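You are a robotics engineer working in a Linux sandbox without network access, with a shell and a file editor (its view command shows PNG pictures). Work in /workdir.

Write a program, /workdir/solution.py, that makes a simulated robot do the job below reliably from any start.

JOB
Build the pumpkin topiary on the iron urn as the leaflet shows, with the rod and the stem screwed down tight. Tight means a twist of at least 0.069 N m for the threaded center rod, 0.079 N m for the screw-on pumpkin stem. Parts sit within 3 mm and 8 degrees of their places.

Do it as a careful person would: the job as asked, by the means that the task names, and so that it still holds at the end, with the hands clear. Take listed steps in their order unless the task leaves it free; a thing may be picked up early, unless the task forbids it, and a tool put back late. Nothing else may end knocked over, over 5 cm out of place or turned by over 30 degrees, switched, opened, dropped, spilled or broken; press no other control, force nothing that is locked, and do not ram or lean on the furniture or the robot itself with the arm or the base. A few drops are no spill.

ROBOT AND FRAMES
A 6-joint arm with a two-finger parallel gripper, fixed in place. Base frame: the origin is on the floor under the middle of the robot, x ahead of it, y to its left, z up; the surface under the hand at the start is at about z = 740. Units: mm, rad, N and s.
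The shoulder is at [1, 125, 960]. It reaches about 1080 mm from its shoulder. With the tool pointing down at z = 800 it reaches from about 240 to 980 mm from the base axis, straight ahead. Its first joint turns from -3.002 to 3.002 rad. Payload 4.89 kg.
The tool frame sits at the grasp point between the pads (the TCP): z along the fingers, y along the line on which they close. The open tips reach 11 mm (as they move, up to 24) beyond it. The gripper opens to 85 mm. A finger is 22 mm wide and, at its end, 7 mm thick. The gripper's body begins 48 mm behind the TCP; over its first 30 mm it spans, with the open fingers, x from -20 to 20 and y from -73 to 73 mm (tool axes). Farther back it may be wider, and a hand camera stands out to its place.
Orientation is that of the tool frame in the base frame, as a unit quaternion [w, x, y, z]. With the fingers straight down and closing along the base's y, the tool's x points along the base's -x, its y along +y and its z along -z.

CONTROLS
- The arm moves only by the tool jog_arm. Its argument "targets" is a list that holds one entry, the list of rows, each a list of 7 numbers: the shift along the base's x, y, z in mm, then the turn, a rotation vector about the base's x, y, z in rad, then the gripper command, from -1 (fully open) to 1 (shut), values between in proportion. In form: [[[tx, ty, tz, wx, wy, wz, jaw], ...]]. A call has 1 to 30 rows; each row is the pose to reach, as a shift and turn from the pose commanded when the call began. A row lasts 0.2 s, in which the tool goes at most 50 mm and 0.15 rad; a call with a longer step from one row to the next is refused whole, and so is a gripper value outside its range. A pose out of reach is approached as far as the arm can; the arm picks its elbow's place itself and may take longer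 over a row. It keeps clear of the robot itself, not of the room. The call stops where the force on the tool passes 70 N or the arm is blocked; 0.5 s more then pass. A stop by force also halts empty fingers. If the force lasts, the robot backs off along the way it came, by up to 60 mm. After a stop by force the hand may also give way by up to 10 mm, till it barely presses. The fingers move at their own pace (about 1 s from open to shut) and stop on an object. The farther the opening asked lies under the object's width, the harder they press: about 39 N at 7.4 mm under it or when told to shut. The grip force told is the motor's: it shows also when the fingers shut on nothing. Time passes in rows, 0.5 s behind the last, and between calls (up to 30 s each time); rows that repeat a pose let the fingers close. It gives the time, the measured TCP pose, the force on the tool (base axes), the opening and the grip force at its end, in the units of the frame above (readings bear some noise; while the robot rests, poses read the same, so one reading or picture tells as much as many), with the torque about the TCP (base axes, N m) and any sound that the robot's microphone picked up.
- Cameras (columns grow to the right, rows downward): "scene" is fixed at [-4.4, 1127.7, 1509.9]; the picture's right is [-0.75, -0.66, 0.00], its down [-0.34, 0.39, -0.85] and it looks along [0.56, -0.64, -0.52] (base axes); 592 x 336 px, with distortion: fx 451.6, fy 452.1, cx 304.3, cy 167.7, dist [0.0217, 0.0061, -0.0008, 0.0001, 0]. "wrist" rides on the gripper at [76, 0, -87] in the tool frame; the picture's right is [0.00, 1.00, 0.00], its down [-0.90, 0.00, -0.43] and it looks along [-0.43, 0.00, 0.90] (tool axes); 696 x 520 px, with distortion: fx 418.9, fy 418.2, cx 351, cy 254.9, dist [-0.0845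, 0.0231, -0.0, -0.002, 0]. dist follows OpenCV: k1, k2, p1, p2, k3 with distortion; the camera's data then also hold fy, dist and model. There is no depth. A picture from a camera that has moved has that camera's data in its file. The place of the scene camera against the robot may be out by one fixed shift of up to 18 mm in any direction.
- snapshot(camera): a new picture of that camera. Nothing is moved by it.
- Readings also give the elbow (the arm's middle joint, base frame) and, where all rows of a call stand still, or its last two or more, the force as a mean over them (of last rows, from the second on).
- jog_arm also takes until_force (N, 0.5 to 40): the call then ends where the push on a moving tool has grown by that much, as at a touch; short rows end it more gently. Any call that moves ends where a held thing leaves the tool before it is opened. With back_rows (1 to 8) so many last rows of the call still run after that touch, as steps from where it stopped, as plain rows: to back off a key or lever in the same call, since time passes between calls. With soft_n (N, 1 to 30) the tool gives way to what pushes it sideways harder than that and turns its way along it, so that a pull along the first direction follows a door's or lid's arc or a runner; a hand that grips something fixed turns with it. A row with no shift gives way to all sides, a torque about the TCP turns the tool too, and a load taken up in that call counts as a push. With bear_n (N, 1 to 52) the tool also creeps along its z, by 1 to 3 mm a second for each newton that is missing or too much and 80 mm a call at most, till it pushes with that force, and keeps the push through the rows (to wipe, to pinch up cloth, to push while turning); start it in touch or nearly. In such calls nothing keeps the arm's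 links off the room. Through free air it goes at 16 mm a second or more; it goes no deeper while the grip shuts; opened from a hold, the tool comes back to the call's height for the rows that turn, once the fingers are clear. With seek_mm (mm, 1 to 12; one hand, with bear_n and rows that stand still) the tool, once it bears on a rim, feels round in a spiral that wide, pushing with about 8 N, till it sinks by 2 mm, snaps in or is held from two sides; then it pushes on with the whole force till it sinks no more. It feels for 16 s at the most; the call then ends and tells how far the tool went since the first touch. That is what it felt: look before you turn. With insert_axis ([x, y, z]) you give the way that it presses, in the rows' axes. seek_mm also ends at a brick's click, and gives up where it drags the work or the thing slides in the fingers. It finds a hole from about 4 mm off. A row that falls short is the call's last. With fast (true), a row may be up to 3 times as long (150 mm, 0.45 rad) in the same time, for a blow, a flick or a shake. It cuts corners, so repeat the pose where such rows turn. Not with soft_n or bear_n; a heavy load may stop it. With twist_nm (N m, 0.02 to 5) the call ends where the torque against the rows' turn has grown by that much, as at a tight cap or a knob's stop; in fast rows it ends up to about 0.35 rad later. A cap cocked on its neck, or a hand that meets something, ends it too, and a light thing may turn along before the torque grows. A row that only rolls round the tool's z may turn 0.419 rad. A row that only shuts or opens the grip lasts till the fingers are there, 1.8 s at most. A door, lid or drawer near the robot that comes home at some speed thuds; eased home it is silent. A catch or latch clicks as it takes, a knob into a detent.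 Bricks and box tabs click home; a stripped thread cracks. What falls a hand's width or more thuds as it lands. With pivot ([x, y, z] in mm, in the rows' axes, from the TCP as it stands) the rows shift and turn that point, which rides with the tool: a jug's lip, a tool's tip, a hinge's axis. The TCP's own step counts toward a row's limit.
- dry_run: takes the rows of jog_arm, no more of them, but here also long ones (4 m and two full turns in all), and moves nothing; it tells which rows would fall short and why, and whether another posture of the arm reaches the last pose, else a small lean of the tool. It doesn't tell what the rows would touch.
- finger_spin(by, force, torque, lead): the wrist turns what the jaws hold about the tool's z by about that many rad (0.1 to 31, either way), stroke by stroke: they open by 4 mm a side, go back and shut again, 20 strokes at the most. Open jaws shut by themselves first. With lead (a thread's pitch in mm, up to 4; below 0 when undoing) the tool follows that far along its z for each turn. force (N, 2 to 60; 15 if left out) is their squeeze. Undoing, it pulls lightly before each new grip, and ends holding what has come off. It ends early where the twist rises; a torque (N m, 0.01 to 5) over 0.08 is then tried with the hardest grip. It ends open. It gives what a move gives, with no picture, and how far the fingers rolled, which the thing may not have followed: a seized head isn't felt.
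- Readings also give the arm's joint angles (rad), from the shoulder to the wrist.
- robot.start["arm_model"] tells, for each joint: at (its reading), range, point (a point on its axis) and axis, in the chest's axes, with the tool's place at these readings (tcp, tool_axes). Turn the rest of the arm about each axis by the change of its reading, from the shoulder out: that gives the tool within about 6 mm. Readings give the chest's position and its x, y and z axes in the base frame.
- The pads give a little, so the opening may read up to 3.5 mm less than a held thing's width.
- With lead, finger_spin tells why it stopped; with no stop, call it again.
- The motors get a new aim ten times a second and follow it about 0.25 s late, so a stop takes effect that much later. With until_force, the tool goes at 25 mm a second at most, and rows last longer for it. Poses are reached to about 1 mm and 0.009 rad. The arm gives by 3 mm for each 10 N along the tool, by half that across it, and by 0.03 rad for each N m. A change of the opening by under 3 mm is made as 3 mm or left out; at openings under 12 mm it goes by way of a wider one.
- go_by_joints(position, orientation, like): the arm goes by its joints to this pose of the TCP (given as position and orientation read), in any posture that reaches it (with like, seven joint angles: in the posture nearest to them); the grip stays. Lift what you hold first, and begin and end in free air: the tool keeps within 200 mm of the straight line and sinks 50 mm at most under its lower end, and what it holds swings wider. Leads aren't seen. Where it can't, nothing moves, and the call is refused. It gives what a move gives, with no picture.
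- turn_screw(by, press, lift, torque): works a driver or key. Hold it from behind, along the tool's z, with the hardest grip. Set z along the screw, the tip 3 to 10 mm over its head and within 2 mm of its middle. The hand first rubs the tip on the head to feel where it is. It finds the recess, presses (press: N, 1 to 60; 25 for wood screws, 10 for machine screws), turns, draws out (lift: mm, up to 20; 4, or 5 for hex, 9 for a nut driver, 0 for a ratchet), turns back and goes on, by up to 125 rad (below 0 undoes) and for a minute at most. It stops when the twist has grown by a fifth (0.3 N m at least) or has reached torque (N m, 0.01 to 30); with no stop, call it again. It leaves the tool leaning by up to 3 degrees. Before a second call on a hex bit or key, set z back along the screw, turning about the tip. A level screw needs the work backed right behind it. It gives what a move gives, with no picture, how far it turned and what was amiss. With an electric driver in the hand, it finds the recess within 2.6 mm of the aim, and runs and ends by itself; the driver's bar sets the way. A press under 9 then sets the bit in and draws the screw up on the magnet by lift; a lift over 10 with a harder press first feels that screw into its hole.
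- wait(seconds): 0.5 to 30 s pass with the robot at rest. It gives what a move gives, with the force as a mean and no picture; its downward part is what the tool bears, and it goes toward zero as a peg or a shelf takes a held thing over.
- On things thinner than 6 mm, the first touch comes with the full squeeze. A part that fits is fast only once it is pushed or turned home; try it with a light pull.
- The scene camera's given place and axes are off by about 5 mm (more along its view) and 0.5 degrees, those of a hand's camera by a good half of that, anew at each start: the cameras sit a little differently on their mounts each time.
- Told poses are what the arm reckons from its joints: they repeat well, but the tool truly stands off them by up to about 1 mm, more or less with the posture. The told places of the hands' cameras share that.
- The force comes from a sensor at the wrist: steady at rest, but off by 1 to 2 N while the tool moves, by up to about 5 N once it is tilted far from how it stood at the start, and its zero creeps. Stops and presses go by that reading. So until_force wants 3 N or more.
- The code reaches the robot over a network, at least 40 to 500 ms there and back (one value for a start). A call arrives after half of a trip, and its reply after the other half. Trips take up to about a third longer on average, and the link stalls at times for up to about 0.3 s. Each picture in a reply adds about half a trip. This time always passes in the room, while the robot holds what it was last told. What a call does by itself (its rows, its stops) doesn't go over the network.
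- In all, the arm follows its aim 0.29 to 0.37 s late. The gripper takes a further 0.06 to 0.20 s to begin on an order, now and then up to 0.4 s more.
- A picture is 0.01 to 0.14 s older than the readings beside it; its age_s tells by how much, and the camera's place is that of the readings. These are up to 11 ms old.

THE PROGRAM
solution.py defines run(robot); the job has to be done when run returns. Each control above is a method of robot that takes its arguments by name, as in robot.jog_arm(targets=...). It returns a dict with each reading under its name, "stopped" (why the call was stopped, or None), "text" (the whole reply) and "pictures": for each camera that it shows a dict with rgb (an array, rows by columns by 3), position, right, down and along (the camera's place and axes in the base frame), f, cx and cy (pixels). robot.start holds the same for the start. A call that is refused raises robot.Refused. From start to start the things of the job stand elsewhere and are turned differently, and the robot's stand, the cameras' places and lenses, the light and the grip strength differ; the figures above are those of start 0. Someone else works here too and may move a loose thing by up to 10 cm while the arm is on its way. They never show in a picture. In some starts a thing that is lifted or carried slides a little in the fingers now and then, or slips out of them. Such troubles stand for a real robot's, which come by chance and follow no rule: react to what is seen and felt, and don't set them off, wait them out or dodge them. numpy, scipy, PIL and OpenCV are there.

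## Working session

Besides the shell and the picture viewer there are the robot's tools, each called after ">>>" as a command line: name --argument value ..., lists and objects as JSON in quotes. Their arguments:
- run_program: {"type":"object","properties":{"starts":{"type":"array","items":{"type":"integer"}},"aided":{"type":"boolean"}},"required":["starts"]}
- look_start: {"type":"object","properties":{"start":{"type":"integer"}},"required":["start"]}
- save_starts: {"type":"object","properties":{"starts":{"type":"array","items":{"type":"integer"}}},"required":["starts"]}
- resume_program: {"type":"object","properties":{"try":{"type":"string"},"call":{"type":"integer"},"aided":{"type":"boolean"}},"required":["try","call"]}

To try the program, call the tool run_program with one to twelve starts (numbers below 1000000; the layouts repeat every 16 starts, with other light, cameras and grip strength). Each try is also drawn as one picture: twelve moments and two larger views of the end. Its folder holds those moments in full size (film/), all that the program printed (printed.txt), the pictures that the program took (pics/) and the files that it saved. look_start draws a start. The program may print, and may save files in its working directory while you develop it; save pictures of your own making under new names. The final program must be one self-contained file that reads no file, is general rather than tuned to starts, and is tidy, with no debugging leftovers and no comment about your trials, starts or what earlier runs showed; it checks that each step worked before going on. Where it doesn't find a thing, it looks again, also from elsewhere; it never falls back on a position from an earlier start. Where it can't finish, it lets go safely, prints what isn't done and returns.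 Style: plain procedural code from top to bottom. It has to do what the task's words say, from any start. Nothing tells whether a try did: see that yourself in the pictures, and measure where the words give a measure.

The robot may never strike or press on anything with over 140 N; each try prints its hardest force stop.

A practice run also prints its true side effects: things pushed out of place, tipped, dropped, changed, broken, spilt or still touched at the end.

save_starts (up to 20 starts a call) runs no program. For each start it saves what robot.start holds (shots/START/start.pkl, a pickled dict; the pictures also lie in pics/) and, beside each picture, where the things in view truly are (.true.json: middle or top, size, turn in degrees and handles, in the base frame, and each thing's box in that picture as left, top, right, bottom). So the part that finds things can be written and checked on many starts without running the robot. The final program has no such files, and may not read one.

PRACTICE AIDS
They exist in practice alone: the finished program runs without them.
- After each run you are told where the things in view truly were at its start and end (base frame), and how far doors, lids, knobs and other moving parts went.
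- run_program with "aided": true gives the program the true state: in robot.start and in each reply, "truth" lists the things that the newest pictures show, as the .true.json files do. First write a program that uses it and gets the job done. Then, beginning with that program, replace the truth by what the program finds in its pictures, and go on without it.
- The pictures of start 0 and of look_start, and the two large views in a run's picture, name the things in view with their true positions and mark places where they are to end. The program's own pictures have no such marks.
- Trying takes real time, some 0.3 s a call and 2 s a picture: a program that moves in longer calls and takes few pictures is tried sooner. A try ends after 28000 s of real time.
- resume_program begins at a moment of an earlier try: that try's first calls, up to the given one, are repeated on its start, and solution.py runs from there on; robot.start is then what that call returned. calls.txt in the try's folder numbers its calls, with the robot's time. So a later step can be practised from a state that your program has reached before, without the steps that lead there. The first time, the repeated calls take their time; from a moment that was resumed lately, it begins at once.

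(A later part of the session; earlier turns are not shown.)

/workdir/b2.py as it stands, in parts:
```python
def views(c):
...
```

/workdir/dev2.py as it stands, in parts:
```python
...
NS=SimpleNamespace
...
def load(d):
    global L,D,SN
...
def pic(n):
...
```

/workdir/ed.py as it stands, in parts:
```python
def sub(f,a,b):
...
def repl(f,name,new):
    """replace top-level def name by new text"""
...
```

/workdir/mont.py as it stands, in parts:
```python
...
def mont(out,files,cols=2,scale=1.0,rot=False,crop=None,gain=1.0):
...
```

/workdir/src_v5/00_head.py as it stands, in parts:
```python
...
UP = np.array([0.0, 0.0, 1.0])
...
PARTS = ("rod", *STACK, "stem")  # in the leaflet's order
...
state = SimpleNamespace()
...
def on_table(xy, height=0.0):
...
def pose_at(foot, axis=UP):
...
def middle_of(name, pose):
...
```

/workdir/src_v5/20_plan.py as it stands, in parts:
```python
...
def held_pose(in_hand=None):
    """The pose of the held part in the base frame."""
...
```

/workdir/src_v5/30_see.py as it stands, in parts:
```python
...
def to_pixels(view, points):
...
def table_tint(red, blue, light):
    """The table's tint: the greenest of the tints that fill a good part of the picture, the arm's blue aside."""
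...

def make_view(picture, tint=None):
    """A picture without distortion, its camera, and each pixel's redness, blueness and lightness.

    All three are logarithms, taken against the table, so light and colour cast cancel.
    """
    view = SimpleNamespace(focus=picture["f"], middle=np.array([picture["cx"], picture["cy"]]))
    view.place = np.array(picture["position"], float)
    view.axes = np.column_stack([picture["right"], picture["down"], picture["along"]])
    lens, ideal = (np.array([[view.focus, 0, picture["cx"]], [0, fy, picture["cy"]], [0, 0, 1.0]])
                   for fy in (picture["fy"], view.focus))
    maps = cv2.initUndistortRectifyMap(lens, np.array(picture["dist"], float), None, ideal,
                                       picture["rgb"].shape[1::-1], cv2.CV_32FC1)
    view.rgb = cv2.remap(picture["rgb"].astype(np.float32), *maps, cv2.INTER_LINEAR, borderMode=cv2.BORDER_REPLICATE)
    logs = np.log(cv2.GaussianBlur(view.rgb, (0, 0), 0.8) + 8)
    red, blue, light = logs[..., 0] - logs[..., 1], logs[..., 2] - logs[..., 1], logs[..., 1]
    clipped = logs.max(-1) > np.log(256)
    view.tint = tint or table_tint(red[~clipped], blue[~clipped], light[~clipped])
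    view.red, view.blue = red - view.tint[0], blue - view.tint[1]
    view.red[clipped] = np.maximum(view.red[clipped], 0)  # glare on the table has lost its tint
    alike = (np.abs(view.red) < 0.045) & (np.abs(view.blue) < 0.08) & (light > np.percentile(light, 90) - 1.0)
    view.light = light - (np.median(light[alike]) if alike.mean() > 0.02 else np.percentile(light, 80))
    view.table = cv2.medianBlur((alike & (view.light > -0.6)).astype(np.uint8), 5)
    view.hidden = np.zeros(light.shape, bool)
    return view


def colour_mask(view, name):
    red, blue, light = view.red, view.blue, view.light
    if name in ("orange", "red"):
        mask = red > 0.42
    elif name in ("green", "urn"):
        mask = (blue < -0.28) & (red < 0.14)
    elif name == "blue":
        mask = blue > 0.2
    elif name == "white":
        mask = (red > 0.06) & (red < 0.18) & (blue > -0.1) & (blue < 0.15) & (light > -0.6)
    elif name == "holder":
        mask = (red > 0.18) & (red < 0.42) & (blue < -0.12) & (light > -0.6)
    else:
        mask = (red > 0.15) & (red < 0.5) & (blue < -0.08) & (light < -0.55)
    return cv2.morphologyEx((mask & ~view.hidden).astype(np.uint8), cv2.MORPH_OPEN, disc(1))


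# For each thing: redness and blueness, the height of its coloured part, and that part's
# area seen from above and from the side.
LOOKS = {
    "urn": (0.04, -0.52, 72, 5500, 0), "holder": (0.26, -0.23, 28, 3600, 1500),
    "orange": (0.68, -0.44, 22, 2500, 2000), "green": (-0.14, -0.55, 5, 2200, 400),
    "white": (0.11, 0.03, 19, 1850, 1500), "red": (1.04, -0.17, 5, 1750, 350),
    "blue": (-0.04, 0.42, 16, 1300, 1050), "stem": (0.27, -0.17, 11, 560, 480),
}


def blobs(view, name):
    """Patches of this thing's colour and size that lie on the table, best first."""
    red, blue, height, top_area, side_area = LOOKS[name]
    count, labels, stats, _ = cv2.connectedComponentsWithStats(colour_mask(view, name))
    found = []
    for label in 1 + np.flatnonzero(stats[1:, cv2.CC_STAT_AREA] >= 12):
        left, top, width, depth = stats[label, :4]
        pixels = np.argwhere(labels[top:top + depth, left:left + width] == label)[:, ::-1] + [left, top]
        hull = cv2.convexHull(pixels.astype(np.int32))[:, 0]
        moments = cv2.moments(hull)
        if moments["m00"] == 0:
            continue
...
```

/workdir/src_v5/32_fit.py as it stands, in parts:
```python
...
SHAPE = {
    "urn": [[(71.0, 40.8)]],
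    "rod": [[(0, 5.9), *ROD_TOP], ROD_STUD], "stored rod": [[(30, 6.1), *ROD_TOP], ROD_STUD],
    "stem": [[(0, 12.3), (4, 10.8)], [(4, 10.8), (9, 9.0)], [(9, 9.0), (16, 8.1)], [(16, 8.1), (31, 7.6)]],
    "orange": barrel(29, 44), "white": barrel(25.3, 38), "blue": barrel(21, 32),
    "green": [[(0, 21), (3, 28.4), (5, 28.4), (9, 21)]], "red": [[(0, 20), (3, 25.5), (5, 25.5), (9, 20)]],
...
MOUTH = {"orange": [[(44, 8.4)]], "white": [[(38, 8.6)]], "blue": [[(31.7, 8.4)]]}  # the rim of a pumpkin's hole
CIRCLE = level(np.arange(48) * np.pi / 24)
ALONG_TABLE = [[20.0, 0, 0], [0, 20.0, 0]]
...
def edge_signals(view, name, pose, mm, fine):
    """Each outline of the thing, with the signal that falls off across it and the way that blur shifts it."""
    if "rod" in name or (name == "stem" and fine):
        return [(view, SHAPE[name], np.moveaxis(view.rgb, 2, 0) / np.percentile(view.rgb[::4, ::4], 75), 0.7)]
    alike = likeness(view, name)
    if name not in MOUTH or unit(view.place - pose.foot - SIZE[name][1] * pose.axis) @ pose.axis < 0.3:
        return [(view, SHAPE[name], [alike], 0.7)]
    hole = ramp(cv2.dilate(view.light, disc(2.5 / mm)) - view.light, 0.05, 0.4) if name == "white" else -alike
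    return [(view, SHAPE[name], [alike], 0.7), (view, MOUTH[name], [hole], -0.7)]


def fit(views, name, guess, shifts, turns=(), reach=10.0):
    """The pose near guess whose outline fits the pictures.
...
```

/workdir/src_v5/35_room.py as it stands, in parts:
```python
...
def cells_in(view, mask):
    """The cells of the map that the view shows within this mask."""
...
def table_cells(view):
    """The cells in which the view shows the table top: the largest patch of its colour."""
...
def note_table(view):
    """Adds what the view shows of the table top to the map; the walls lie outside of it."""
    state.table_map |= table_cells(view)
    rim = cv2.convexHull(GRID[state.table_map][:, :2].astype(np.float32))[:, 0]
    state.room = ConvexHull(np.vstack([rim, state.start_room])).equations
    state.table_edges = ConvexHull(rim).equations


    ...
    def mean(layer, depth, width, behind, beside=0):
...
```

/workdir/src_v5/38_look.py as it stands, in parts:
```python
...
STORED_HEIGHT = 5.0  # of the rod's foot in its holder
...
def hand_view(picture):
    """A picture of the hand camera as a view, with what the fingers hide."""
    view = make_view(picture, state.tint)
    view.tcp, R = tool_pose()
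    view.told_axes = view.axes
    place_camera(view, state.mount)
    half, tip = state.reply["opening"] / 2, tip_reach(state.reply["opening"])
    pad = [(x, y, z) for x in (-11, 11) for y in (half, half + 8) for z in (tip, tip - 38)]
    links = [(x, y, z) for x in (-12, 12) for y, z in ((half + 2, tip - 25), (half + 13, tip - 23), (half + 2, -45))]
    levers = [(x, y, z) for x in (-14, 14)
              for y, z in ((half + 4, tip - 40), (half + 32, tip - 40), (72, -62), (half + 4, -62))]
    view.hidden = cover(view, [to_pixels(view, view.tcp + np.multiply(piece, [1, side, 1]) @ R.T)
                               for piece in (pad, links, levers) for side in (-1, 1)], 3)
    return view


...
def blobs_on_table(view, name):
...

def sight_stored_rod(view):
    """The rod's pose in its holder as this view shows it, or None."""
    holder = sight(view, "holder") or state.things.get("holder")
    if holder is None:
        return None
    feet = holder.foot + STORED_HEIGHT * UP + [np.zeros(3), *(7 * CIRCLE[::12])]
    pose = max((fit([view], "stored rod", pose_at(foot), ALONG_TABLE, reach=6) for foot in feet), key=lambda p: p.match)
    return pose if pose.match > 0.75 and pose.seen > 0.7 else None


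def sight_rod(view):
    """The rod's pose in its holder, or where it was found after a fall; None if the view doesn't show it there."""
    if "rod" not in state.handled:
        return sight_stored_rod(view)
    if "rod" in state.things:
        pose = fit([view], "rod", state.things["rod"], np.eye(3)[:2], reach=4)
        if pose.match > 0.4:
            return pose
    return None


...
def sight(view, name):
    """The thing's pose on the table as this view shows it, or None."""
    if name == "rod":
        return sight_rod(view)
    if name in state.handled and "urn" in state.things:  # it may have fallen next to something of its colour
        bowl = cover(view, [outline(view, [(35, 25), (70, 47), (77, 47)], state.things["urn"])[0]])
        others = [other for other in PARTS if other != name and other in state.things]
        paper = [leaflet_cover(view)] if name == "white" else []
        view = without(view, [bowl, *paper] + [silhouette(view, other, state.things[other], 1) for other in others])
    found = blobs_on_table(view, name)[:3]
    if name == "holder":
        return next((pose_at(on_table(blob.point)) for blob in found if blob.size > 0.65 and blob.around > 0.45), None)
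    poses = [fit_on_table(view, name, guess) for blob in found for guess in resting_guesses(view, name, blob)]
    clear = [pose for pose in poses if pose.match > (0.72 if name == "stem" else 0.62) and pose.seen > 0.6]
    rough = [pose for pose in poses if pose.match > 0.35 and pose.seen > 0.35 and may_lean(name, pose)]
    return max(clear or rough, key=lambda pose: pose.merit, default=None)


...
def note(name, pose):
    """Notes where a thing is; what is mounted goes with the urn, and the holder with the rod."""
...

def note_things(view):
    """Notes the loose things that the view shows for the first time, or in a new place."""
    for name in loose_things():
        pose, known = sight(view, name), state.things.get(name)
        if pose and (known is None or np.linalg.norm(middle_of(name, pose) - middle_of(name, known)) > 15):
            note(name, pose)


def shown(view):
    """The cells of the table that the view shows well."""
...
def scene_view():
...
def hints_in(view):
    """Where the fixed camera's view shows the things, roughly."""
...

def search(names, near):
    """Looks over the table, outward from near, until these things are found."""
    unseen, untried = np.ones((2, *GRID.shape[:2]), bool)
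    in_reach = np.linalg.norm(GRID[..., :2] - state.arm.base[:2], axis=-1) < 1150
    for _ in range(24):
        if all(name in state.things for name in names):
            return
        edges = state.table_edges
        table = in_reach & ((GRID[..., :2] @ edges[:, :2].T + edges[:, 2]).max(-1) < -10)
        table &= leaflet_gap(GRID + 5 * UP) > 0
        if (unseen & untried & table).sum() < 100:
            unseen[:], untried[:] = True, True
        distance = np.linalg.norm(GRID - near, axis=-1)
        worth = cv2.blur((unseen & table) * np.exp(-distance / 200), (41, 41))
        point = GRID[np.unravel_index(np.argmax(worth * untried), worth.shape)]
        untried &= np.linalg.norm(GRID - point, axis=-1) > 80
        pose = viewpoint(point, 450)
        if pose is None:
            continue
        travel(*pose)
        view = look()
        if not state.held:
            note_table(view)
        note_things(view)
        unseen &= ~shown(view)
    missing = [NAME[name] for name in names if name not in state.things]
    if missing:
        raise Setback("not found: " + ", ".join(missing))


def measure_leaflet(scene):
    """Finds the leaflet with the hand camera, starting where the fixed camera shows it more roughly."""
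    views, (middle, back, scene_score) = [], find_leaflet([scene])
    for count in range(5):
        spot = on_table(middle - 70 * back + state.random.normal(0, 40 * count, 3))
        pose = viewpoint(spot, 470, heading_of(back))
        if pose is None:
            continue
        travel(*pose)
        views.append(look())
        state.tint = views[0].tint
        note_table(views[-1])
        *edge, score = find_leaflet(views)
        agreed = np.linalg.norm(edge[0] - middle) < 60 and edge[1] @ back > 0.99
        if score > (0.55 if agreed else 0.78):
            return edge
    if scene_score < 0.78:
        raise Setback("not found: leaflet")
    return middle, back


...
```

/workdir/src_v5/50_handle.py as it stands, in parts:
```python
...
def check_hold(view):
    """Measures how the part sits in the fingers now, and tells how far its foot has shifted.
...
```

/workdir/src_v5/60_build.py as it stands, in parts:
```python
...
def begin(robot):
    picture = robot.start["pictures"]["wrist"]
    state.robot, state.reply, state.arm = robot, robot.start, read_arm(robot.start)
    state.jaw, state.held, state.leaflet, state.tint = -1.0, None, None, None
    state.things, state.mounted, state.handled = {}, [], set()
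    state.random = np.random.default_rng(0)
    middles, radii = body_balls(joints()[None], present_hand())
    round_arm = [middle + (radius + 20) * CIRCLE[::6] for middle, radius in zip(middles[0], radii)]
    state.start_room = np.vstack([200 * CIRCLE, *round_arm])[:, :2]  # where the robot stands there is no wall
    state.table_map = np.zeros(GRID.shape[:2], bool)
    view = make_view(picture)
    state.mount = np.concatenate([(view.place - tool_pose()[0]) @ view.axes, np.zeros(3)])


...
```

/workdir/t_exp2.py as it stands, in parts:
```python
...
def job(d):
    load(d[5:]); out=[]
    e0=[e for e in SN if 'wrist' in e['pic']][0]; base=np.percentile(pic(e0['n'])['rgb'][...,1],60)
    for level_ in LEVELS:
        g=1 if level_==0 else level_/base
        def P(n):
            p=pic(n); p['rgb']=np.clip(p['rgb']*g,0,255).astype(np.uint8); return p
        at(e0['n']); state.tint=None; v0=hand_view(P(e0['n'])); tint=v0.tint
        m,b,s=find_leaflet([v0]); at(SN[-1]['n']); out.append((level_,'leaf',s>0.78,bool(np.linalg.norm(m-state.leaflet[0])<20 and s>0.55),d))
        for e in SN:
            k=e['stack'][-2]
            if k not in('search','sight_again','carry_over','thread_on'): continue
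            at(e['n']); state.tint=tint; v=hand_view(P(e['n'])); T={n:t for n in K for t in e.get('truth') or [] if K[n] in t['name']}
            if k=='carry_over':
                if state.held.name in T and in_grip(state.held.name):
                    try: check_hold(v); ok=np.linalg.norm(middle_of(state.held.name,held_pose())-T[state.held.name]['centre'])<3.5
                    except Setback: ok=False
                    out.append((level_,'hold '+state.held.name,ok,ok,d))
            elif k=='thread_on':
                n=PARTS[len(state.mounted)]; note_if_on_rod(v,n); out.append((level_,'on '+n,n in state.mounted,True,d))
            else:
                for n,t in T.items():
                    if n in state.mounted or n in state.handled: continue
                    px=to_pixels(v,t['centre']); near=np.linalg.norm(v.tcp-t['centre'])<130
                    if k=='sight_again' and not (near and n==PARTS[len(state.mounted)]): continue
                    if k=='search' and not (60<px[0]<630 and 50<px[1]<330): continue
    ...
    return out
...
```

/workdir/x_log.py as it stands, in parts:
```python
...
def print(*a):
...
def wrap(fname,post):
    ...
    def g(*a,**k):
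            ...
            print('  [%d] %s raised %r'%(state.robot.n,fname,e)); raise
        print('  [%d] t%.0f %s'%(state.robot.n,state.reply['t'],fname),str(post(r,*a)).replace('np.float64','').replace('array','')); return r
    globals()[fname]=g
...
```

View /workdir/w1.png

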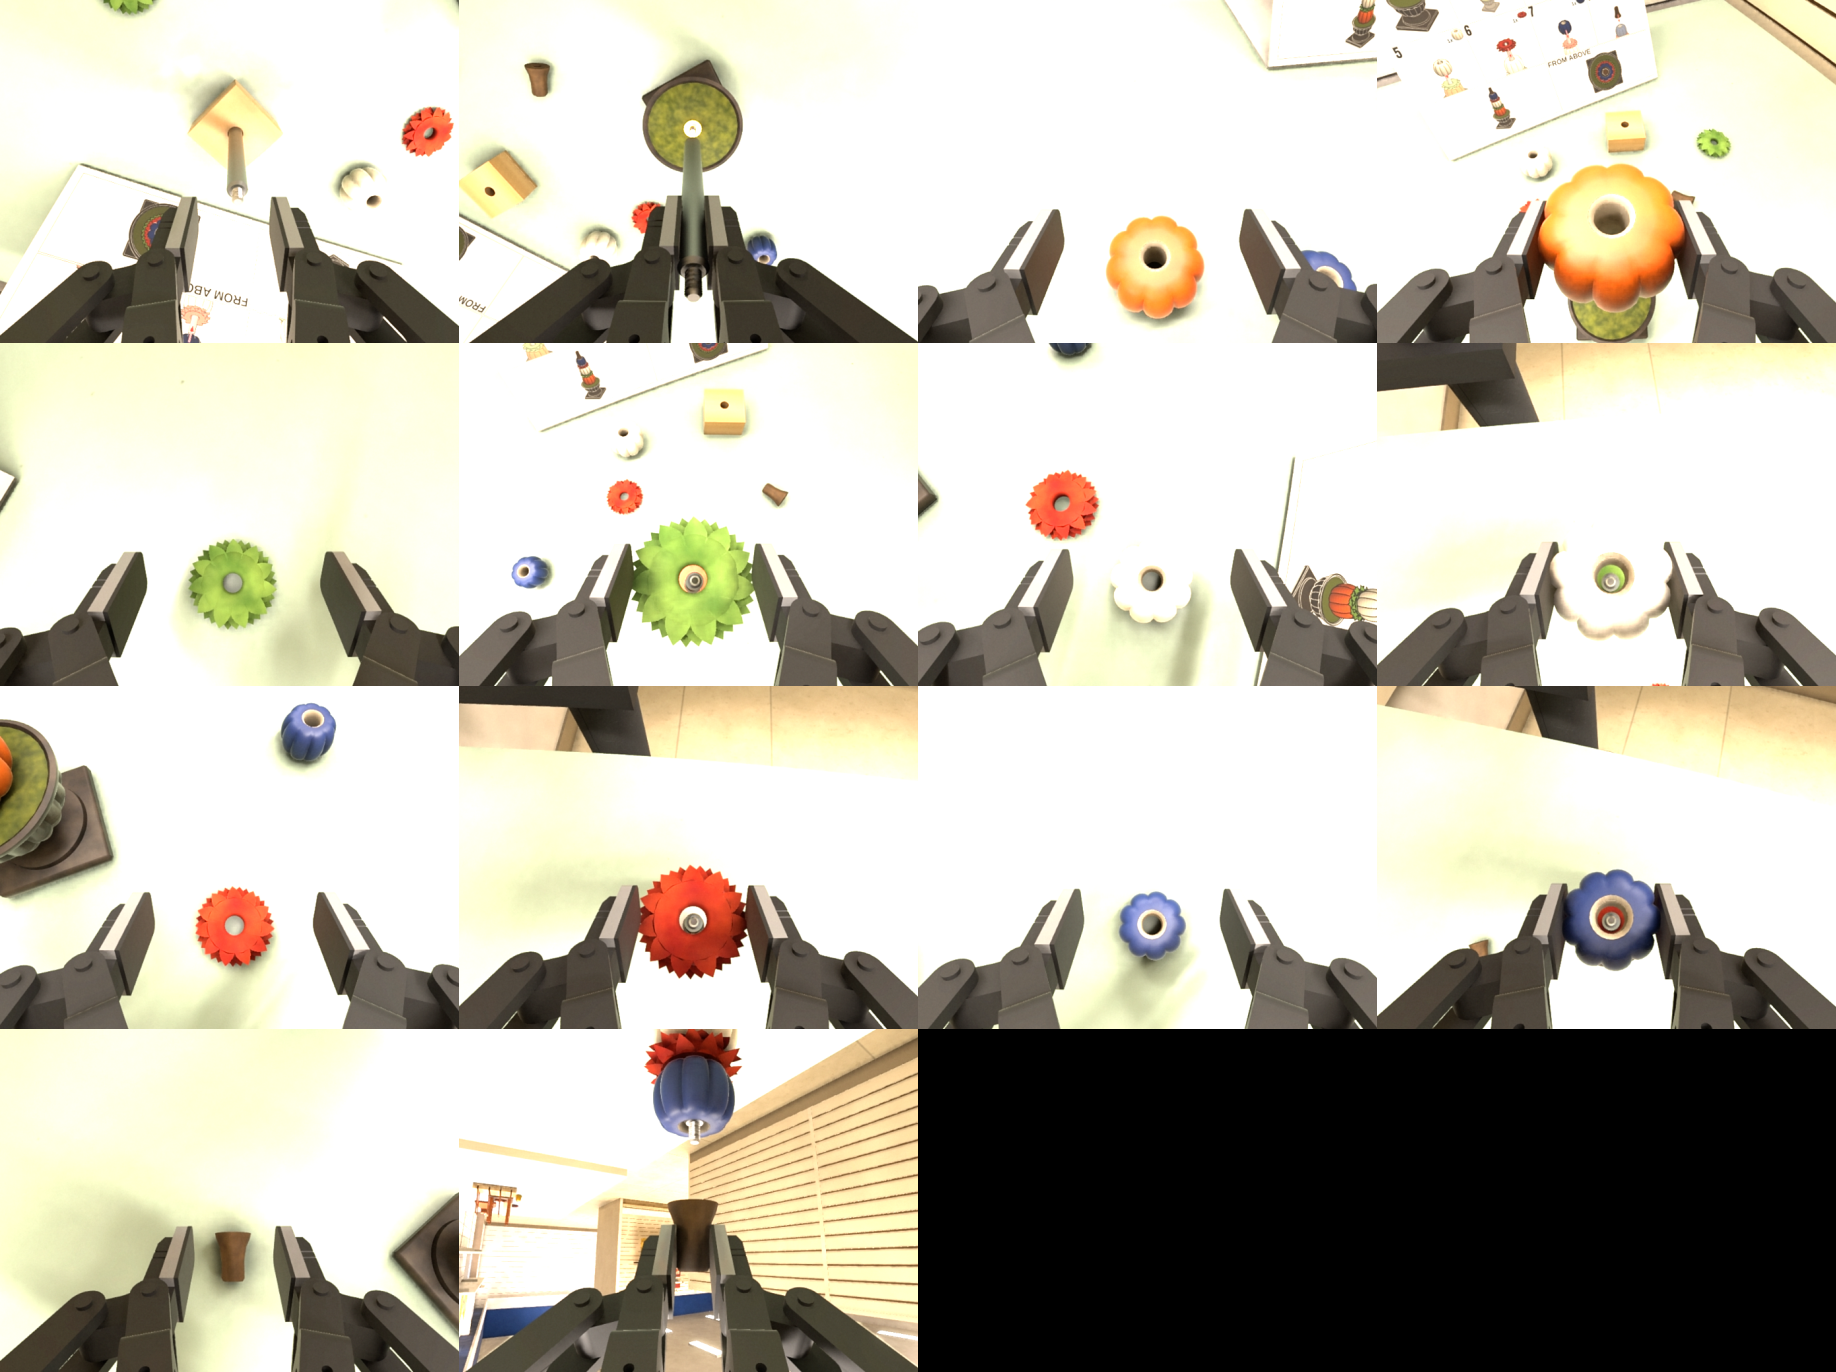

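```bash
cd /workdir && python3 - <<'E'
import glob,cv2,numpy as np
from mont import mont
f=['shots/7/pics/'+x for x in sorted(__import__('os').listdir('shots/7/pics')) if x.endswith('scene.png')]+glob.glob('shots/5/pics/*scene.png')+['runs/043_start99/pics/000_scene.png','runs/043_start99/pics/000_wrist.png']
ims=[cv2.imread(x) for x in f]; a=cv2.imread('runs/052_start1086/pics/001_scene.png'); ims+=[np.clip(a*g,0,255).astype(np.uint8) for g in (1.6,2.1)]
ims[3]=cv2.resize(ims[3],(450,336))
mont('w2.png',ims,3,0.9)
E
```

```text
(no output)
```

View /workdir/w2.png

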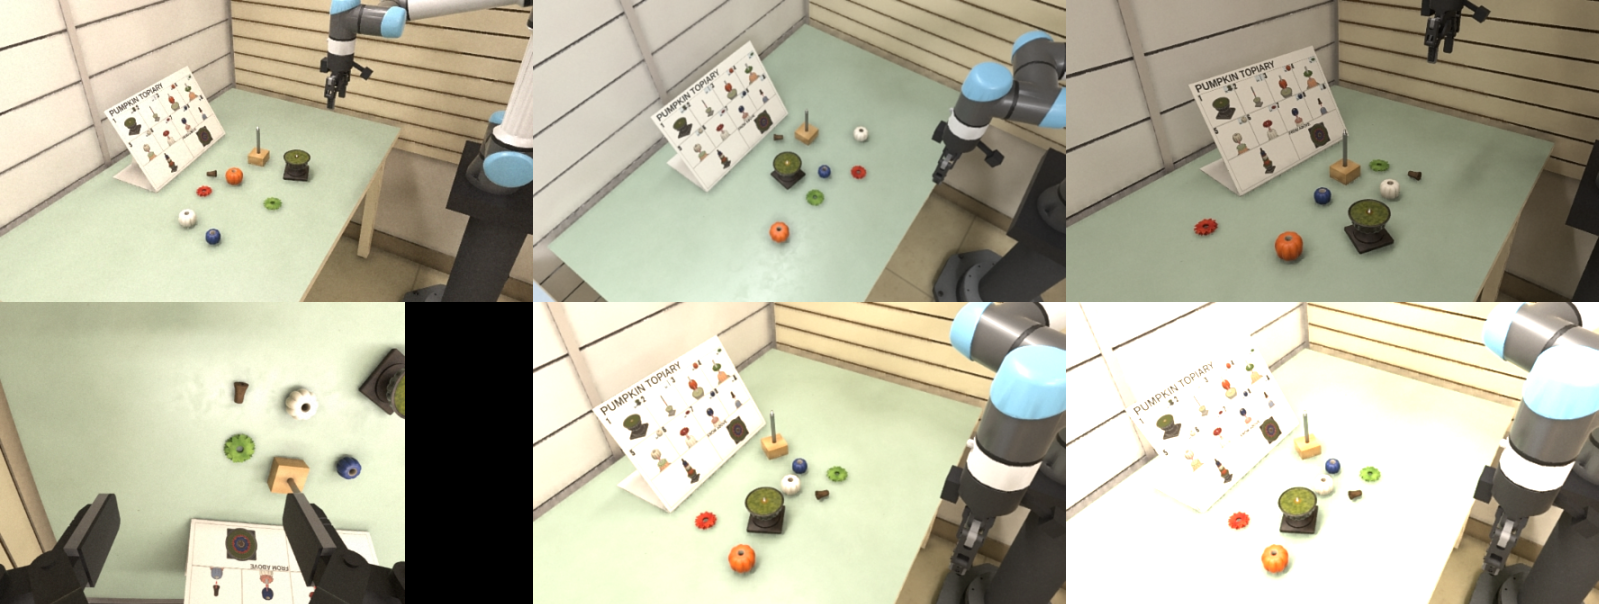

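```bash
cd /workdir && cat ed.py && cat > e1.py <<'E'
from ed import *
sub('src/30_see.py','''def make_view(picture, tint=None):
    """A picture without distortion, its camera, and each pixel's redness, blueness and lightness.

    All three are logarithms, taken against the table, so light and colour cast cancel.
    """''','''def make_view(picture, lighting=None):
    """A picture without distortion, its camera, and each pixel's redness, blueness and lightness.

    All three are logarithms, taken against the table, so light and colour cast cancel. The
    lighting is that of an earlier view of the same camera.
    """''')
sub('src/30_see.py','''    clipped = logs.max(-1) > np.log(256)
    view.tint = tint or table_tint(red[~clipped], blue[~clipped], light[~clipped])
    view.red, view.blue = red - view.tint[0], blue - view.tint[1]
    view.red[clipped] = np.maximum(view.red[clipped], 0)  # glare on the table has lost its tint
''','''    full_red, full_green, full_blue = np.moveaxis(logs > np.log(256), 2, 0)
    view.clipped = clipped = full_red | full_green | full_blue
    view.lighting = lighting or SimpleNamespace(tint=table_tint(red[~clipped], blue[~clipped], light[~clipped]),
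                                                washed_out=full_green.mean() > 0.45)
    view.red, view.blue = red - view.lighting.tint[0], blue - view.lighting.tint[1]
    view.red[clipped] = np.maximum(view.red[clipped], 0)  # glare on the table has lost its tint
    if view.lighting.washed_out:  # the table has turned white, and orange has turned yellow
        view.red[full_green], view.blue[full_green] = 0, np.minimum(view.blue[full_green], 0)
        view.red[full_red & (view.blue < -0.2)] += 0.4
''')
sub('src/30_see.py','''def colour_mask(view, name):
    red, blue, light = view.red, view.blue, view.light
    if name in ("orange", "red"):''','''# For each thing: redness and blueness, the height of its coloured part, and that part's
# area seen from above and from the side.
LOOKS = {
    "urn": (0.04, -0.52, 72, 5500, 0), "holder": (0.26, -0.23, 28, 3600, 1500),
    "orange": (0.68, -0.44, 22, 2500, 2000), "green": (-0.14, -0.55, 5, 2200, 400),
    "white": (0.11, 0.03, 19, 1850, 1500), "red": (1.04, -0.17, 5, 1750, 350),
    "blue": (-0.04, 0.42, 16, 1300, 1050), "stem": (0.27, -0.17, 11, 560, 480),
}
# A washed-out picture shows the white pumpkin by its hole only, and the holder by the rod in it.
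DARK_LOOKS = {"white": (0.1, 0.0, 37, 170, 0), "holder": (0.08, 0.05, 85, 115, 1100)}


def is_too_pale(view, name):
    return view.lighting.washed_out and name in DARK_LOOKS


def colour_mask(view, name):
    red, blue, light = view.red, view.blue, view.light
    if is_too_pale(view, name):
        mask = (red < 0.3) & (np.abs(blue) < 0.25) & (light < -0.2)
    elif name in ("orange", "red"):''')
s=open('src/30_see.py').read()
a=s.rindex('# For each thing: redness'); b=s.index('def blobs(')
s=s[:a]+s[b:]
s=s.replace("side_area = LOOKS[name]","side_area = DARK_LOOKS[name] if is_too_pale(view, name) else LOOKS[name]")
open('src/30_see.py','w').write(s)
sub('src/32_fit.py','''    return [(view, SHAPE[name], [alike], 0.7), (view, MOUTH[name], [hole], -0.7)]''','''    body, mouth = (view, SHAPE[name], [alike], 0.7), (view, MOUTH[name], [hole], -0.7)
    return [mouth] if is_too_pale(view, name) else [body, mouth]''')
sub('src/35_room.py','state.table_map |= table_cells(view)','state.table_map |= table_cells(view) & cells_in(view, ~view.clipped)')
sub('src/38_look.py','make_view(picture, state.tint)','make_view(picture, state.lighting)')
sub('src/38_look.py','state.tint = views[0].tint','state.lighting = views[0].lighting')
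sub('src/60_build.py','state.leaflet, state.tint =','state.leaflet, state.lighting =')
E
PYTHONPATH=. python3 e1.py && grep -n "tint" src/*.py | grep -v "^src/30"; cat >> dev2.py <<'E'

_at=at
def at(n):
    state.__dict__.pop('tint',None); e=_at(n)
    if hasattr(state,'tint'): state.lighting=state.tint and NS(tint=state.tint,washed_out=False)
    return e
E
sed -i 's/state.tint=None; v0=hand_view(P(e0\[.n.\])); tint=v0.tint/state.lighting=None; v0=hand_view(P(e0["n"])); tint=v0.lighting/; s/state.tint=tint/state.lighting=tint/' t_exp2.py; time python3 t_exp2.py '[0,245,270,300,350]' 'runs/043_start10[0-3]'
```

```text
def sub(f,a,b):
    f='src/'+f if not f.startswith('x_') else f
    s=open(f).read(); assert s.count(a)==1,(f,a,s.count(a)); open(f,'w').write(s.replace(a,b))
def repl(f,name,new):
    """replace top-level def name by new text"""
    import re
    f='src/'+f; s=open(f).read()
    m=re.search(r'^def %s\(.*?(?=^\S|\Z)'%name,s[:],re.S|re.M)
    i=s.index('def %s('%name) if s.startswith('def %s('%name) else s.index('\ndef %s('%name)+1
    m=re.search(r'\n\n\n(?=\S)',s[i:]); j=i+m.start() if m else len(s.rstrip('\n'))
    open(f,'w').write(s[:i]+new.strip('\n')+s[j:] if new.strip() else s[:i]+s[j:].lstrip('\n'))Traceback (most recent call last):
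  File "/workdir/e1.py", line 2, in <module>
    sub('src/30_see.py','''def make_view(picture, tint=None):
    ~~~^^^^^^^^^^^^^^^^^^^^^^^^^^^^^^^^^^^^^^^^^^^^^^^^^^^^^^
        """A picture without distortion, its camera, and each pixel's redness, blueness and lightness.
        ^^^^^^^^^^^^^^^^^^^^^^^^^^^^^^^^^^^^^^^^^^^^^^^^^^^^^^^^^^^^^^^^^^^^^^^^^^^^^^^^^^^^^^^^^^^^^^
    ...<6 lines>...
        lighting is that of an earlier view of the same camera.
        ^^^^^^^^^^^^^^^^^^^^^^^^^^^^^^^^^^^^^^^^^^^^^^^^^^^^^^^
        """''')
        ^^^^^^^
  File "/workdir/ed.py", line 3, in sub
    s=open(f).read(); assert s.count(a)==1,(f,a,s.count(a)); open(f,'w').write(s.replace(a,b))
      ~~~~^^^
FileNotFoundError: [Errno 2] No such file or directory: 'src/src/30_see.py'
multiprocessing.pool.RemoteTraceback: 
"""
Traceback (most recent call last):
  File "/workdir/t_exp2.py", line 12, in job
    at(e0['n']); state.lighting=None; v0=hand_view(P(e0["n"])); tint=v0.lighting
                                                                     ^^^^^^^^^^^
AttributeError: 'types.SimpleNamespace' object has no attribute 'lighting'
"""

The above exception was the direct cause of the following exception:

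Traceback (most recent call last):
  File "/workdir/t_exp2.py", line 34, in <module>
    with Pool(2) as P: H=sum(P.map(job,sorted(sum([glob.glob(a) for a in sys.argv[2:]],[]))),[])
                             ~~~~~^^^^^^^^^^^^^^^^^^^^^^^^^^^^^^^^^^^^^^^^^^^^^^^^^^^^^^^^^^
AttributeError: 'types.SimpleNamespace' object has no attribute 'lighting'

real	0m0.737s
user	0m0.988s
sys	0m0.133s
```

```bash
cd /workdir && sed -i "s/sub('src\//sub('/" e1.py && PYTHONPATH=. python3 e1.py && grep -n "tint" src/*.py | grep -v "^src/30"; time python3 t_exp2.py '[0,245,270,300,350]' 'runs/043_start10[0-3]'
```

```text
0 
245 leaf 0(3)/4; sea orange 2(3)/3; sea red 5(6)/6; sea white 2(3)/3; sig white 4(5)/5
270 hold white 1(1)/4; leaf 0(0)/4; sea rod 0(3)/3; sea white 1(1)/3; sig rod 0(4)/4
300 hold orange 3(3)/4; hold white 1(1)/4; leaf 0(0)/4; sea rod 0(3)/3; sea white 2(2)/3; sig rod 0(4)/4
350 hold orange 3(3)/4; hold white 0(0)/4; leaf 0(0)/4; sea rod 2(3)/3; sea stem 8(9)/9; sea urn 7(8)/8; sea white 0(3)/3; sig green 4(5)/5; sig red 3(4)/4; sig rod 2(4)/4; sig stem 4(5)/5
real	0m51.222s
user	1m37.846s
sys	0m0.840s
```

```bash
cd /workdir && cat > t_w3.py <<'E'
exec(open('dev2.py').read())
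K={'urn':'cast','rod':'threaded','orange':'orange','green':'green','white':'white','red':'red leaf','blue':'blue','stem':'stem','holder':'holder'}
names=sys.argv[3].split(',')
for d in sorted(glob.glob(sys.argv[2])):
  load(d[5:])
  e0=[e for e in SN if 'wrist' in e['pic']][0]; base=np.percentile(pic(e0['n'])['rgb'][...,1],60)
  for level_ in eval(sys.argv[1]):
    g=1 if level_==0 else level_/base
    def P(n):
        p=pic(n); p['rgb']=np.clip(p['rgb']*g,0,255).astype(np.uint8); return p
    at(e0['n']); state.lighting=None; li=hand_view(P(e0['n'])).lighting
    for e in SN[:60]:
        k=e['stack'][-2]
        if k not in('search','sight_again','carry_over'): continue
        at(e['n']); state.lighting=li; v=hand_view(P(e['n'])); T={n:t for n in K for t in e.get('truth') or [] if K[n] in t['name']}
        if k=='carry_over':
            n=state.held.name
            if n in T and n in names:
                try: check_hold(v); print(d[9:],level_,e['n'],'hold',n,middle_of(n,held_pose())-T[n]['centre'])
                except Setback as s: print(d[9:],level_,e['n'],'hold',n,s)
            continue
        for n in names:
            if n not in T or n in state.mounted or n in state.handled: continue
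            t=T[n]; px=to_pixels(v,t['centre']); near=np.linalg.norm(v.tcp-t['centre'])<130
            if k=='sight_again' and not (near and n==PARTS[len(state.mounted)]): continue
            if k=='search' and not (60<px[0]<630 and 50<px[1]<330): continue
            p=sight(v,n); B=blobs_on_table(v,'holder' if n=='rod' else n)
            print(d[9:],level_,e['n'],k[:3],n,p and ((middle_of(n,p)-t['centre']),round(p.match,2),round(p.seen,2)),'| blobs',[(np.linalg.norm((b.point-t['centre'])[:2]).round(),round(b.size,2),round(b.around,2)) for b in B[:3]])
E
python3 t_w3.py '[290,350]' 'runs/043_start10[0-2]' white,rod | sed 's/np.float64//g; s/array//g'
```

```text
start100 290 6 sea white (([-1.28,  0.65,  0.  ]), (1.0), (1.0)) | blobs [((1.0), (1.0), (0.95)), ((279.0), (1.38), (1.0)), ((465.0), (1.55), (0.74))]
start100 290 8 sea rod None | blobs [((105.0), (1.3), (0.94)), ((127.0), (0.51), (0.95)), ((243.0), (0.38), (1.0))]
start100 290 32 sig rod None | blobs [((91.0), (0.89), (0.89)), ((90.0), (0.78), (0.95))]
start100 290 40 hold rod [0.44 0.1  0.17]
start100 290 164 sig white (([-0.41,  1.19,  0.  ]), (1.0), (1.0)) | blobs [((1.0), (0.97), (0.92)), ((150.0), (0.9), (1.0)), ((52.0), (1.0), (0.63))]
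start100 290 172 hold white [-1.06  0.9  -8.35]
start100 350 6 sea white None | blobs [((103.0), (1.13), (1.0)), ((279.0), (1.24), (1.0)), ((30.0), (0.81), (1.0))]
start100 350 8 sea rod None | blobs [((34.0), (1.08), (0.79)), ((124.0), (1.27), (1.0)), ((104.0), (0.66), (0.99))]
start100 350 32 sig rod None | blobs [((91.0), (0.88), (0.94)), ((44.0), (0.97), (0.69)), ((5.0), (1.29), (0.66))]
start100 350 40 hold rod [0.43 0.07 0.12]
start100 350 164 sig white (([0.03, 0.77, 0.  ]), (1.0), (1.0)) | blobs [((1.0), (0.81), (0.99)), ((150.0), (0.67), (1.0)), ((21.0), (1.69), (0.98))]
start100 350 172 hold white [ -0.9    0.72 -11.85]
start101 290 6 sea rod None | blobs [((86.0), (1.05), (0.98)), ((170.0), (0.78), (1.0)), ((335.0), (1.24), (0.71))]
start101 290 8 sea rod None | blobs [((114.0), (1.31), (1.0)), ((117.0), (0.85), (0.81)), ((136.0), (1.47), (1.0))]
start101 290 11 sea white (([6.13, 2.71, 0.  ]), (1.0), (1.0)) | blobs [((269.0), (0.88), (1.0)), ((8.0), (0.84), (0.96)), ((334.0), (0.48), (1.0))]
start101 290 29 sig rod None | blobs [((126.0), (0.9), (0.74))]
start101 290 37 hold rod [0.25 0.5  0.63]
start101 290 165 sig white (([0.89, 1.16, 0.  ]), (1.0), (1.0)) | blobs [((1.0), (1.17), (0.85))]
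start101 290 168 sig white (([0.74, 0.95, 0.  ]), (1.0), (1.0)) | blobs [((47.0), (1.16), (1.0)), ((1.0), (1.24), (0.75))]
start101 290 176 hold white [ 1.2   0.86 -9.61]
start101 350 6 sea rod (([3.68, 3.32, 0.5 ]), (0.82), (1.0)) | blobs [((6.0), (0.93), (1.0)), ((335.0), (0.8), (0.69)), ((169.0), (0.69), (0.38))]
start101 350 8 sea rod (([-2.54,  1.66,  0.5 ]), (0.96), (1.0)) | blobs [((4.0), (1.11), (0.6)), ((136.0), (0.62), (1.0)), ((342.0), (1.26), (0.72))]
start101 350 11 sea white None | blobs [((269.0), (0.79), (1.0)), ((270.0), (1.34), (0.95)), ((23.0), (1.37), (0.99))]
start101 350 29 sig rod (([ 0.56, -0.29,  0.5 ]), (0.91), (1.0)) | blobs [((6.0), (1.22), (0.78)), ((126.0), (0.72), (0.74))]
start101 350 37 hold rod [0.23 0.49 0.61]
start101 350 165 sig white (([1.1 , 1.29, 0.  ]), (1.0), (1.0)) | blobs [((2.0), (0.96), (1.0))]
start101 350 168 sig white (([1.14, 1.38, 0.  ]), (1.0), (1.0)) | blobs [((2.0), (1.0), (0.99))]
start101 350 176 hold white [  0.65   0.65 -13.62]
start102 290 6 sea white (([-1.12, -2.77,  0.  ]), (1.0), (1.0)) | blobs [((3.0), (1.14), (1.0)), ((26.0), (1.22), (1.0)), ((30.0), (0.52), (1.0))]
start102 290 25 sig rod None | blobs [((111.0), (1.15), (0.95)), ((86.0), (0.65), (0.76)), ((129.0), (0.39), (0.84))]
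start102 290 33 hold rod [ 0.04 -0.3  -0.27]
start102 290 149 sig white (([-0.46,  0.35,  0.  ]), (1.0), (1.0)) | blobs [((1.0), (1.1), (1.0))]
start102 290 157 hold white [-0.15  0.33 -0.65]
start102 350 6 sea white None | blobs [((402.0), (0.69), (0.87)), ((249.0), (0.64), (0.43)), ((273.0), (0.38), (0.87))]
start102 350 25 sig rod (([-0.7 , -0.46,  0.5 ]), (0.91), (1.0)) | blobs []
start102 350 33 hold rod [-0.07 -0.41 -0.36]
start102 350 149 sig white (([-0.05,  0.3 ,  0.  ]), (1.0), (1.0)) | blobs [((2.0), (0.51), (0.95)), ((108.0), (1.14), (0.34))]
start102 350 157 hold white [  0.22  -0.01 -13.05]
```

```bash
cd /workdir && cat > e2.py <<'E'
from ed import *
sub('30_see.py','''# A washed-out picture shows the white pumpkin by its hole only, and the holder by the rod in it.
DARK_LOOKS = {"white": (0.1, 0.0, 37, 170, 0), "holder": (0.08, 0.05, 85, 115, 1100)}


def is_too_pale(view, name):
    return view.lighting.washed_out and name in DARK_LOOKS
''','''

def is_too_pale(view, name):
    """Whether the view is so washed out that the thing merges with the table."""
    return view.lighting.washed_out and name in ("holder", "white")
''')
sub('30_see.py','''    if is_too_pale(view, name):
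        mask = (red < 0.3) & (np.abs(blue) < 0.25) & (light < -0.2)
    elif name in ("orange", "red"):''','''    if name in ("orange", "red"):''')
sub('30_see.py',"DARK_LOOKS[name] if is_too_pale(view, name) else LOOKS[name]","LOOKS[name]")
sub('32_fit.py','''    body, mouth = (view, SHAPE[name], [alike], 0.7), (view, MOUTH[name], [hole], -0.7)
    return [mouth] if is_too_pale(view, name) else [body, mouth]''','''    if is_too_pale(view, name):  # only the hole shows, and glare narrows it
        return [(view, MOUTH[name], [hole], -1.5 / mm)]
    return [(view, SHAPE[name], [alike], 0.7), (view, MOUTH[name], [hole], -0.7)]''')
repl('38_look.py','sight_stored_rod','''
def fit_round(view, name, foot):
    """The pose of a thing that stands about here, as this view shows it, or None."""
    feet = foot + [np.zeros(3), *(7 * CIRCLE[::12])]
    pose = max((fit([view], name, pose_at(foot), ALONG_TABLE, reach=6) for foot in feet), key=lambda pose: pose.match)
    return pose if pose.match > 0.75 and pose.seen > 0.7 else None
''')
sub('38_look.py','''        return sight_stored_rod(view)
''','''        holder = sight(view, "holder") or state.things.get("holder")
        return holder and fit_round(view, "stored rod", holder.foot + STORED_HEIGHT * UP)
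''')
sub('38_look.py','''        return sight_rod(view)
''','''        return sight_rod(view)
    if is_too_pale(view, name):
        return fit_round(view, name, state.things[name].foot) if name in MOUTH and name in state.things else None
''')
repl('38_look.py','note_things','''
def note_if_new(name, pose):
    known = state.things.get(name)
    if pose and (known is None or np.linalg.norm(middle_of(name, pose) - middle_of(name, known)) > 15):
        note(name, pose)


def note_things(view):
    """Notes the loose things that the view shows for the first time, or in a new place."""
    for name in loose_things():
        note_if_new(name, sight(view, name))
''')
sub('38_look.py','''def search(names, near):''','''def note_pale_things(view):
    """Notes where the fixed camera shows what is too pale for this view; the other things tell its shift."""
    pale = [name for name in loose_things() if is_too_pale(view, name)]
    hints = hints_in(scene_view()) if pale else {}
    shifts = [on_table(middle_of(name, state.things[name])) - hints[name]
              for name in loose_things() if name in hints and name in state.things and name not in pale]
    for name in pale:
        if name in hints and len(shifts) > 1:
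            note_if_new(name, pose_at(hints[name] + np.median(shifts, 0)))


def search(names, near):''')
sub('38_look.py','''        note_things(view)
        unseen &= ~shown(view)''','''        note_things(view)
        note_pale_things(view)
        unseen &= ~shown(view)''')
E
PYTHONPATH=. python3 e2.py && grep -n "sight_stored_rod" src/*.py x_*.py; cat > t_w4.py <<'E'
exec(open('dev2.py').read())
K={'urn':'cast','orange':'orange','green':'green','white':'white','red':'red leaf','blue':'blue','stem':'stem','holder':'holder'}
E={'white':[],'holder':[]}; miss={'white':0,'holder':0}; N=0
for d in sorted(glob.glob('runs/04[0-3]_start*')+glob.glob('runs/03[6-9]_start*')+glob.glob('runs/052*')):
    try: load(d[5:])
    except Exception: continue
    e=SN[0]
    if 'scene' not in e['pic'] or not e.get('truth') or len(SN)<20: continue
    at(SN[12]['n']); state.handled=set()
    h=hints_in(make_view(pic(e['n']))); T={n:on_table(t['centre']) for n in K for t in e['truth'] if K[n] in t['name']}
    sh=[T[n]-h[n] for n in h if n in T and n not in E]; N+=1
    for n in E:
        if n in h and n in T: E[n].append((h[n]+np.median(sh,0)-T[n])[:2])
        else: miss[n]+=1
print(N,miss)
for n in E: a=np.array(E[n]); print(n,np.median(a,0),np.percentile(np.linalg.norm(a,axis=1),[50,75,90,100]))
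E
python3 t_w4.py; python3 t_w3.py '[290,350]' 'runs/043_start10[0-2]' white,rod | sed 's/np.float64//g; s/array//g; s/|.*//' | grep -v sea
```

```text
start100 290 32 sig rod (([ 0.96, -0.15,  0.5 ]), (0.95), (1.0)) 
start100 290 40 hold rod [0.44 0.1  0.17]
start100 290 164 sig white (([-0.34,  1.18,  0.  ]), (1.0), (1.0)) 
start100 290 172 hold white [-0.71  0.8  -0.58]
start100 350 32 sig rod (([ 0.82, -0.24,  0.5 ]), (0.9), (1.0)) 
start100 350 40 hold rod [0.43 0.07 0.12]
start100 350 164 sig white (([0.04, 0.65, 0.  ]), (1.0), (1.0)) 
start100 350 172 hold white [-0.23  0.64 -1.02]
start101 290 29 sig rod (([ 0.84, -0.15,  0.5 ]), (0.92), (1.0)) 
start101 290 37 hold rod [0.25 0.5  0.63]
start101 290 165 sig white (([1.02, 1.37, 0.  ]), (1.0), (1.0)) 
start101 290 168 sig white (([0.86, 1.17, 0.  ]), (1.0), (1.0)) 
start101 290 176 hold white [ 0.96  0.93 -0.6 ]
start101 350 29 sig rod (([ 0.74, -0.18,  0.5 ]), (0.91), (1.0)) 
start101 350 37 hold rod [0.23 0.49 0.61]
start101 350 165 sig white (([1.11, 1.3 , 0.  ]), (1.0), (1.0)) 
start101 350 168 sig white (([1.1 , 1.41, 0.  ]), (1.0), (1.0)) 
start101 350 176 hold white [ 0.32  0.83 -1.02]
start102 290 25 sig rod (([-0.9 , -0.58,  0.5 ]), (0.93), (1.0)) 
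start102 290 33 hold rod [ 0.04 -0.3  -0.27]
start102 290 149 sig white (([-0.45,  0.39,  0.  ]), (1.0), (1.0)) 
start102 290 157 hold white [ 0.65  0.56 -0.6 ]
start102 350 25 sig rod (([-0.7 , -0.46,  0.5 ]), (0.91), (1.0)) 
start102 350 33 hold rod [-0.07 -0.41 -0.36]
start102 350 149 sig white (([-0.11,  0.21,  0.  ]), (1.0), (1.0)) 
start102 350 157 hold white [-0.07  0.52 -0.98]Traceback (most recent call last):
  File "/workdir/t_w4.py", line 7, in <module>
    e=SN[0]
      ~~^^^
IndexError: list index out of range
```

```bash
cd /workdir && sed -i 's/^    e=SN\[0\]/    if len(SN)<20: continue\n    e=SN[0]/' t_w4.py && python3 t_w4.py; cat mk.sh; cat x_drop2.py | head -40
```

```text
47 {'white': 0, 'holder': 30}
white [nan nan] [nan nan nan nan]
holder [-1.59  8.29] [ 9.23 12.01 13.49 16.82]
#!/bin/bash
cd /workdir; cat src/*.py > solution.py; [ "$1" = final ] || cat x_log.py >> solution.py; python3 -m pyflakes solution.py 2>/dev/null | head; python3 -c "import solution"

# dev: repeated drops along real carry paths
_rng=np.random.default_rng(); _plan={'left':None}
_send=send
def send(rows,**o):
    if state.held and _plan['left'] is not None and not o:
        k=_plan['left']
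        if k<=len(rows):
            _plan['left']=None
            jaw=float(np.clip(1-2*(GRIP[state.held.name][0]+25)/85.2,-1,1))
            t=[[*map(float,s),*map(float,w),jaw if i>=k-3 else 1.0] for i,(s,w) in enumerate(rows[:k])] or [[0,0,0,0,0,0,jaw]]
            state.robot.jog_arm(targets=[t+t[-1:]]); state.reply=state.robot.jog_arm(targets=[[[0,0,0,0,0,0,1.0]]])
            state.reply=state.robot.wait(seconds=2); look(); t=tru(state.held.name)
            print('  DROP',state.held.name,k,state.reply['position'],t and (t['centre'],t['tilt'],'from urn %.0f'%np.linalg.norm(np.subtract(t['centre'],state.things['urn'].foot)[:2]))); return 'dropped'
        _plan['left']-=len(rows)
    return _send(rows,**o)
def _get(name):
    if name not in state.things and not state.held: look_for_lost(name)
    if name not in state.mounted and not state.held: fetch(name)
def _attempt(step,*a):
    try: step(*a)
    except (Setback,state.robot.Refused) as s:
        print((' ' if 'dropped' in str(s) else '')+f'setback: {s}'); return False
    return True
def _try(step,*a):
    for _ in range(3):
        if _attempt(step,*a): return True
        _attempt(recover)
    return False
def _cycle(name,home):
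    R=choose_mounting(name,state.held)
    try: travel(home+65*UP-R@state.held.foot,R)
    except Setback: pass
    _plan['left']=int(_rng.choice([0,0,1,1,2,2,3,3,4,4,5,6,7,8,9,10,11,12]))
    carry_over(name)
def screw_tight(name): pass
def _run(robot):
    begin(robot); persist(survey); persist(calibrate)
    for name in PARTS[1:]: persist(clear_the_way,name)
    homes={n:on_table(state.things[n].foot) for n in PARTS}
numpy/_core/fromnumeric.py:3860: RuntimeWarning: Mean of empty slice.
  return _methods._mean(a, axis=axis, dtype=dtype,
numpy/_core/_methods.py:144: RuntimeWarning: invalid value encountered in scalar divide
  ret = ret.dtype.type(ret / rcount)
```

```bash
cd /workdir && cat > t_w4.py <<'E'
exec(open('dev2.py').read())
K={'urn':'cast','orange':'orange','green':'green','white':'white','red':'red leaf','blue':'blue','stem':'stem'}
E={'white':[],'holder':[]}; miss={'white':[],'holder':[]}; N=0
for d in sorted(glob.glob('runs/04[0-3]_start*')+glob.glob('runs/03[6-9]_start*')+glob.glob('runs/052*')):
    try: load(d[5:])
    except Exception: continue
    if len(SN)<20: continue
    e=SN[0]
    if 'scene' not in e['pic'] or not e.get('truth'): continue
    at(SN[12]['n']); state.handled=set()
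    h=hints_in(make_view(pic(e['n']))); T={n:on_table(t['centre']) for n in K|{'holder':1} for t in e['truth'] if K.get(n,'threaded') in t['name']}
    sh=[T[n]-h[n] for n in h if n in T and n not in E]
    if not sh: continue
    N+=1
    for n in E:
        if n in h and n in T: E[n].append((h[n]+np.median(sh,0)-T[n])[:2])
        else: miss[n].append((d[5:],n in h,n in T))
print(N,miss)
for n in E: a=np.array(E[n]); print(n,np.median(a,0),np.percentile(np.linalg.norm(a,axis=1),[50,75,90,100]), np.percentile(np.linalg.norm(a-np.median(a,0),axis=1),[50,75,90,100]))
E
python3 t_w4.py
```

```text
46 {'white': [], 'holder': []}
white [ 0.13 -1.4 ] [  2.84   5.27   6.66 997.08] [  2.53   4.84   7.36 996.66]
holder [-2.33  8.17] [ 9.12 12.   14.17 16.82] [ 5.55  6.93 10.8  14.28]
```

```bash
cd /workdir && PYTHONPATH=. python3 - <<'E'
from ed import *
sub('38_look.py','feet = foot + [np.zeros(3), *(7 * CIRCLE[::12])]','feet = foot + [np.zeros(3), *(7 * CIRCLE[::12]), *(14 * CIRCLE[3::6])]')
E
cat > x_gain.py <<'E'

# dev: overexpose the hand camera on chosen starts
_hv=hand_view; _G={}
def hand_view(picture):
    if 'g' not in _G:
        base=np.percentile(picture['rgb'][...,1],60); lv=np.random.default_rng().choice([250,265,285,310,350])
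        _G['g']=1.0 if base>225 else lv/base; print('GAIN',round(_G['g'],2),lv,base)
    return _hv(dict(picture,rgb=np.clip(picture['rgb']*_G['g'],0,255).astype(np.uint8)))
E
./mk.sh && cat x_gain.py >> solution.py; awk 'length>120' src/*.py
```

```text
(no output)
```

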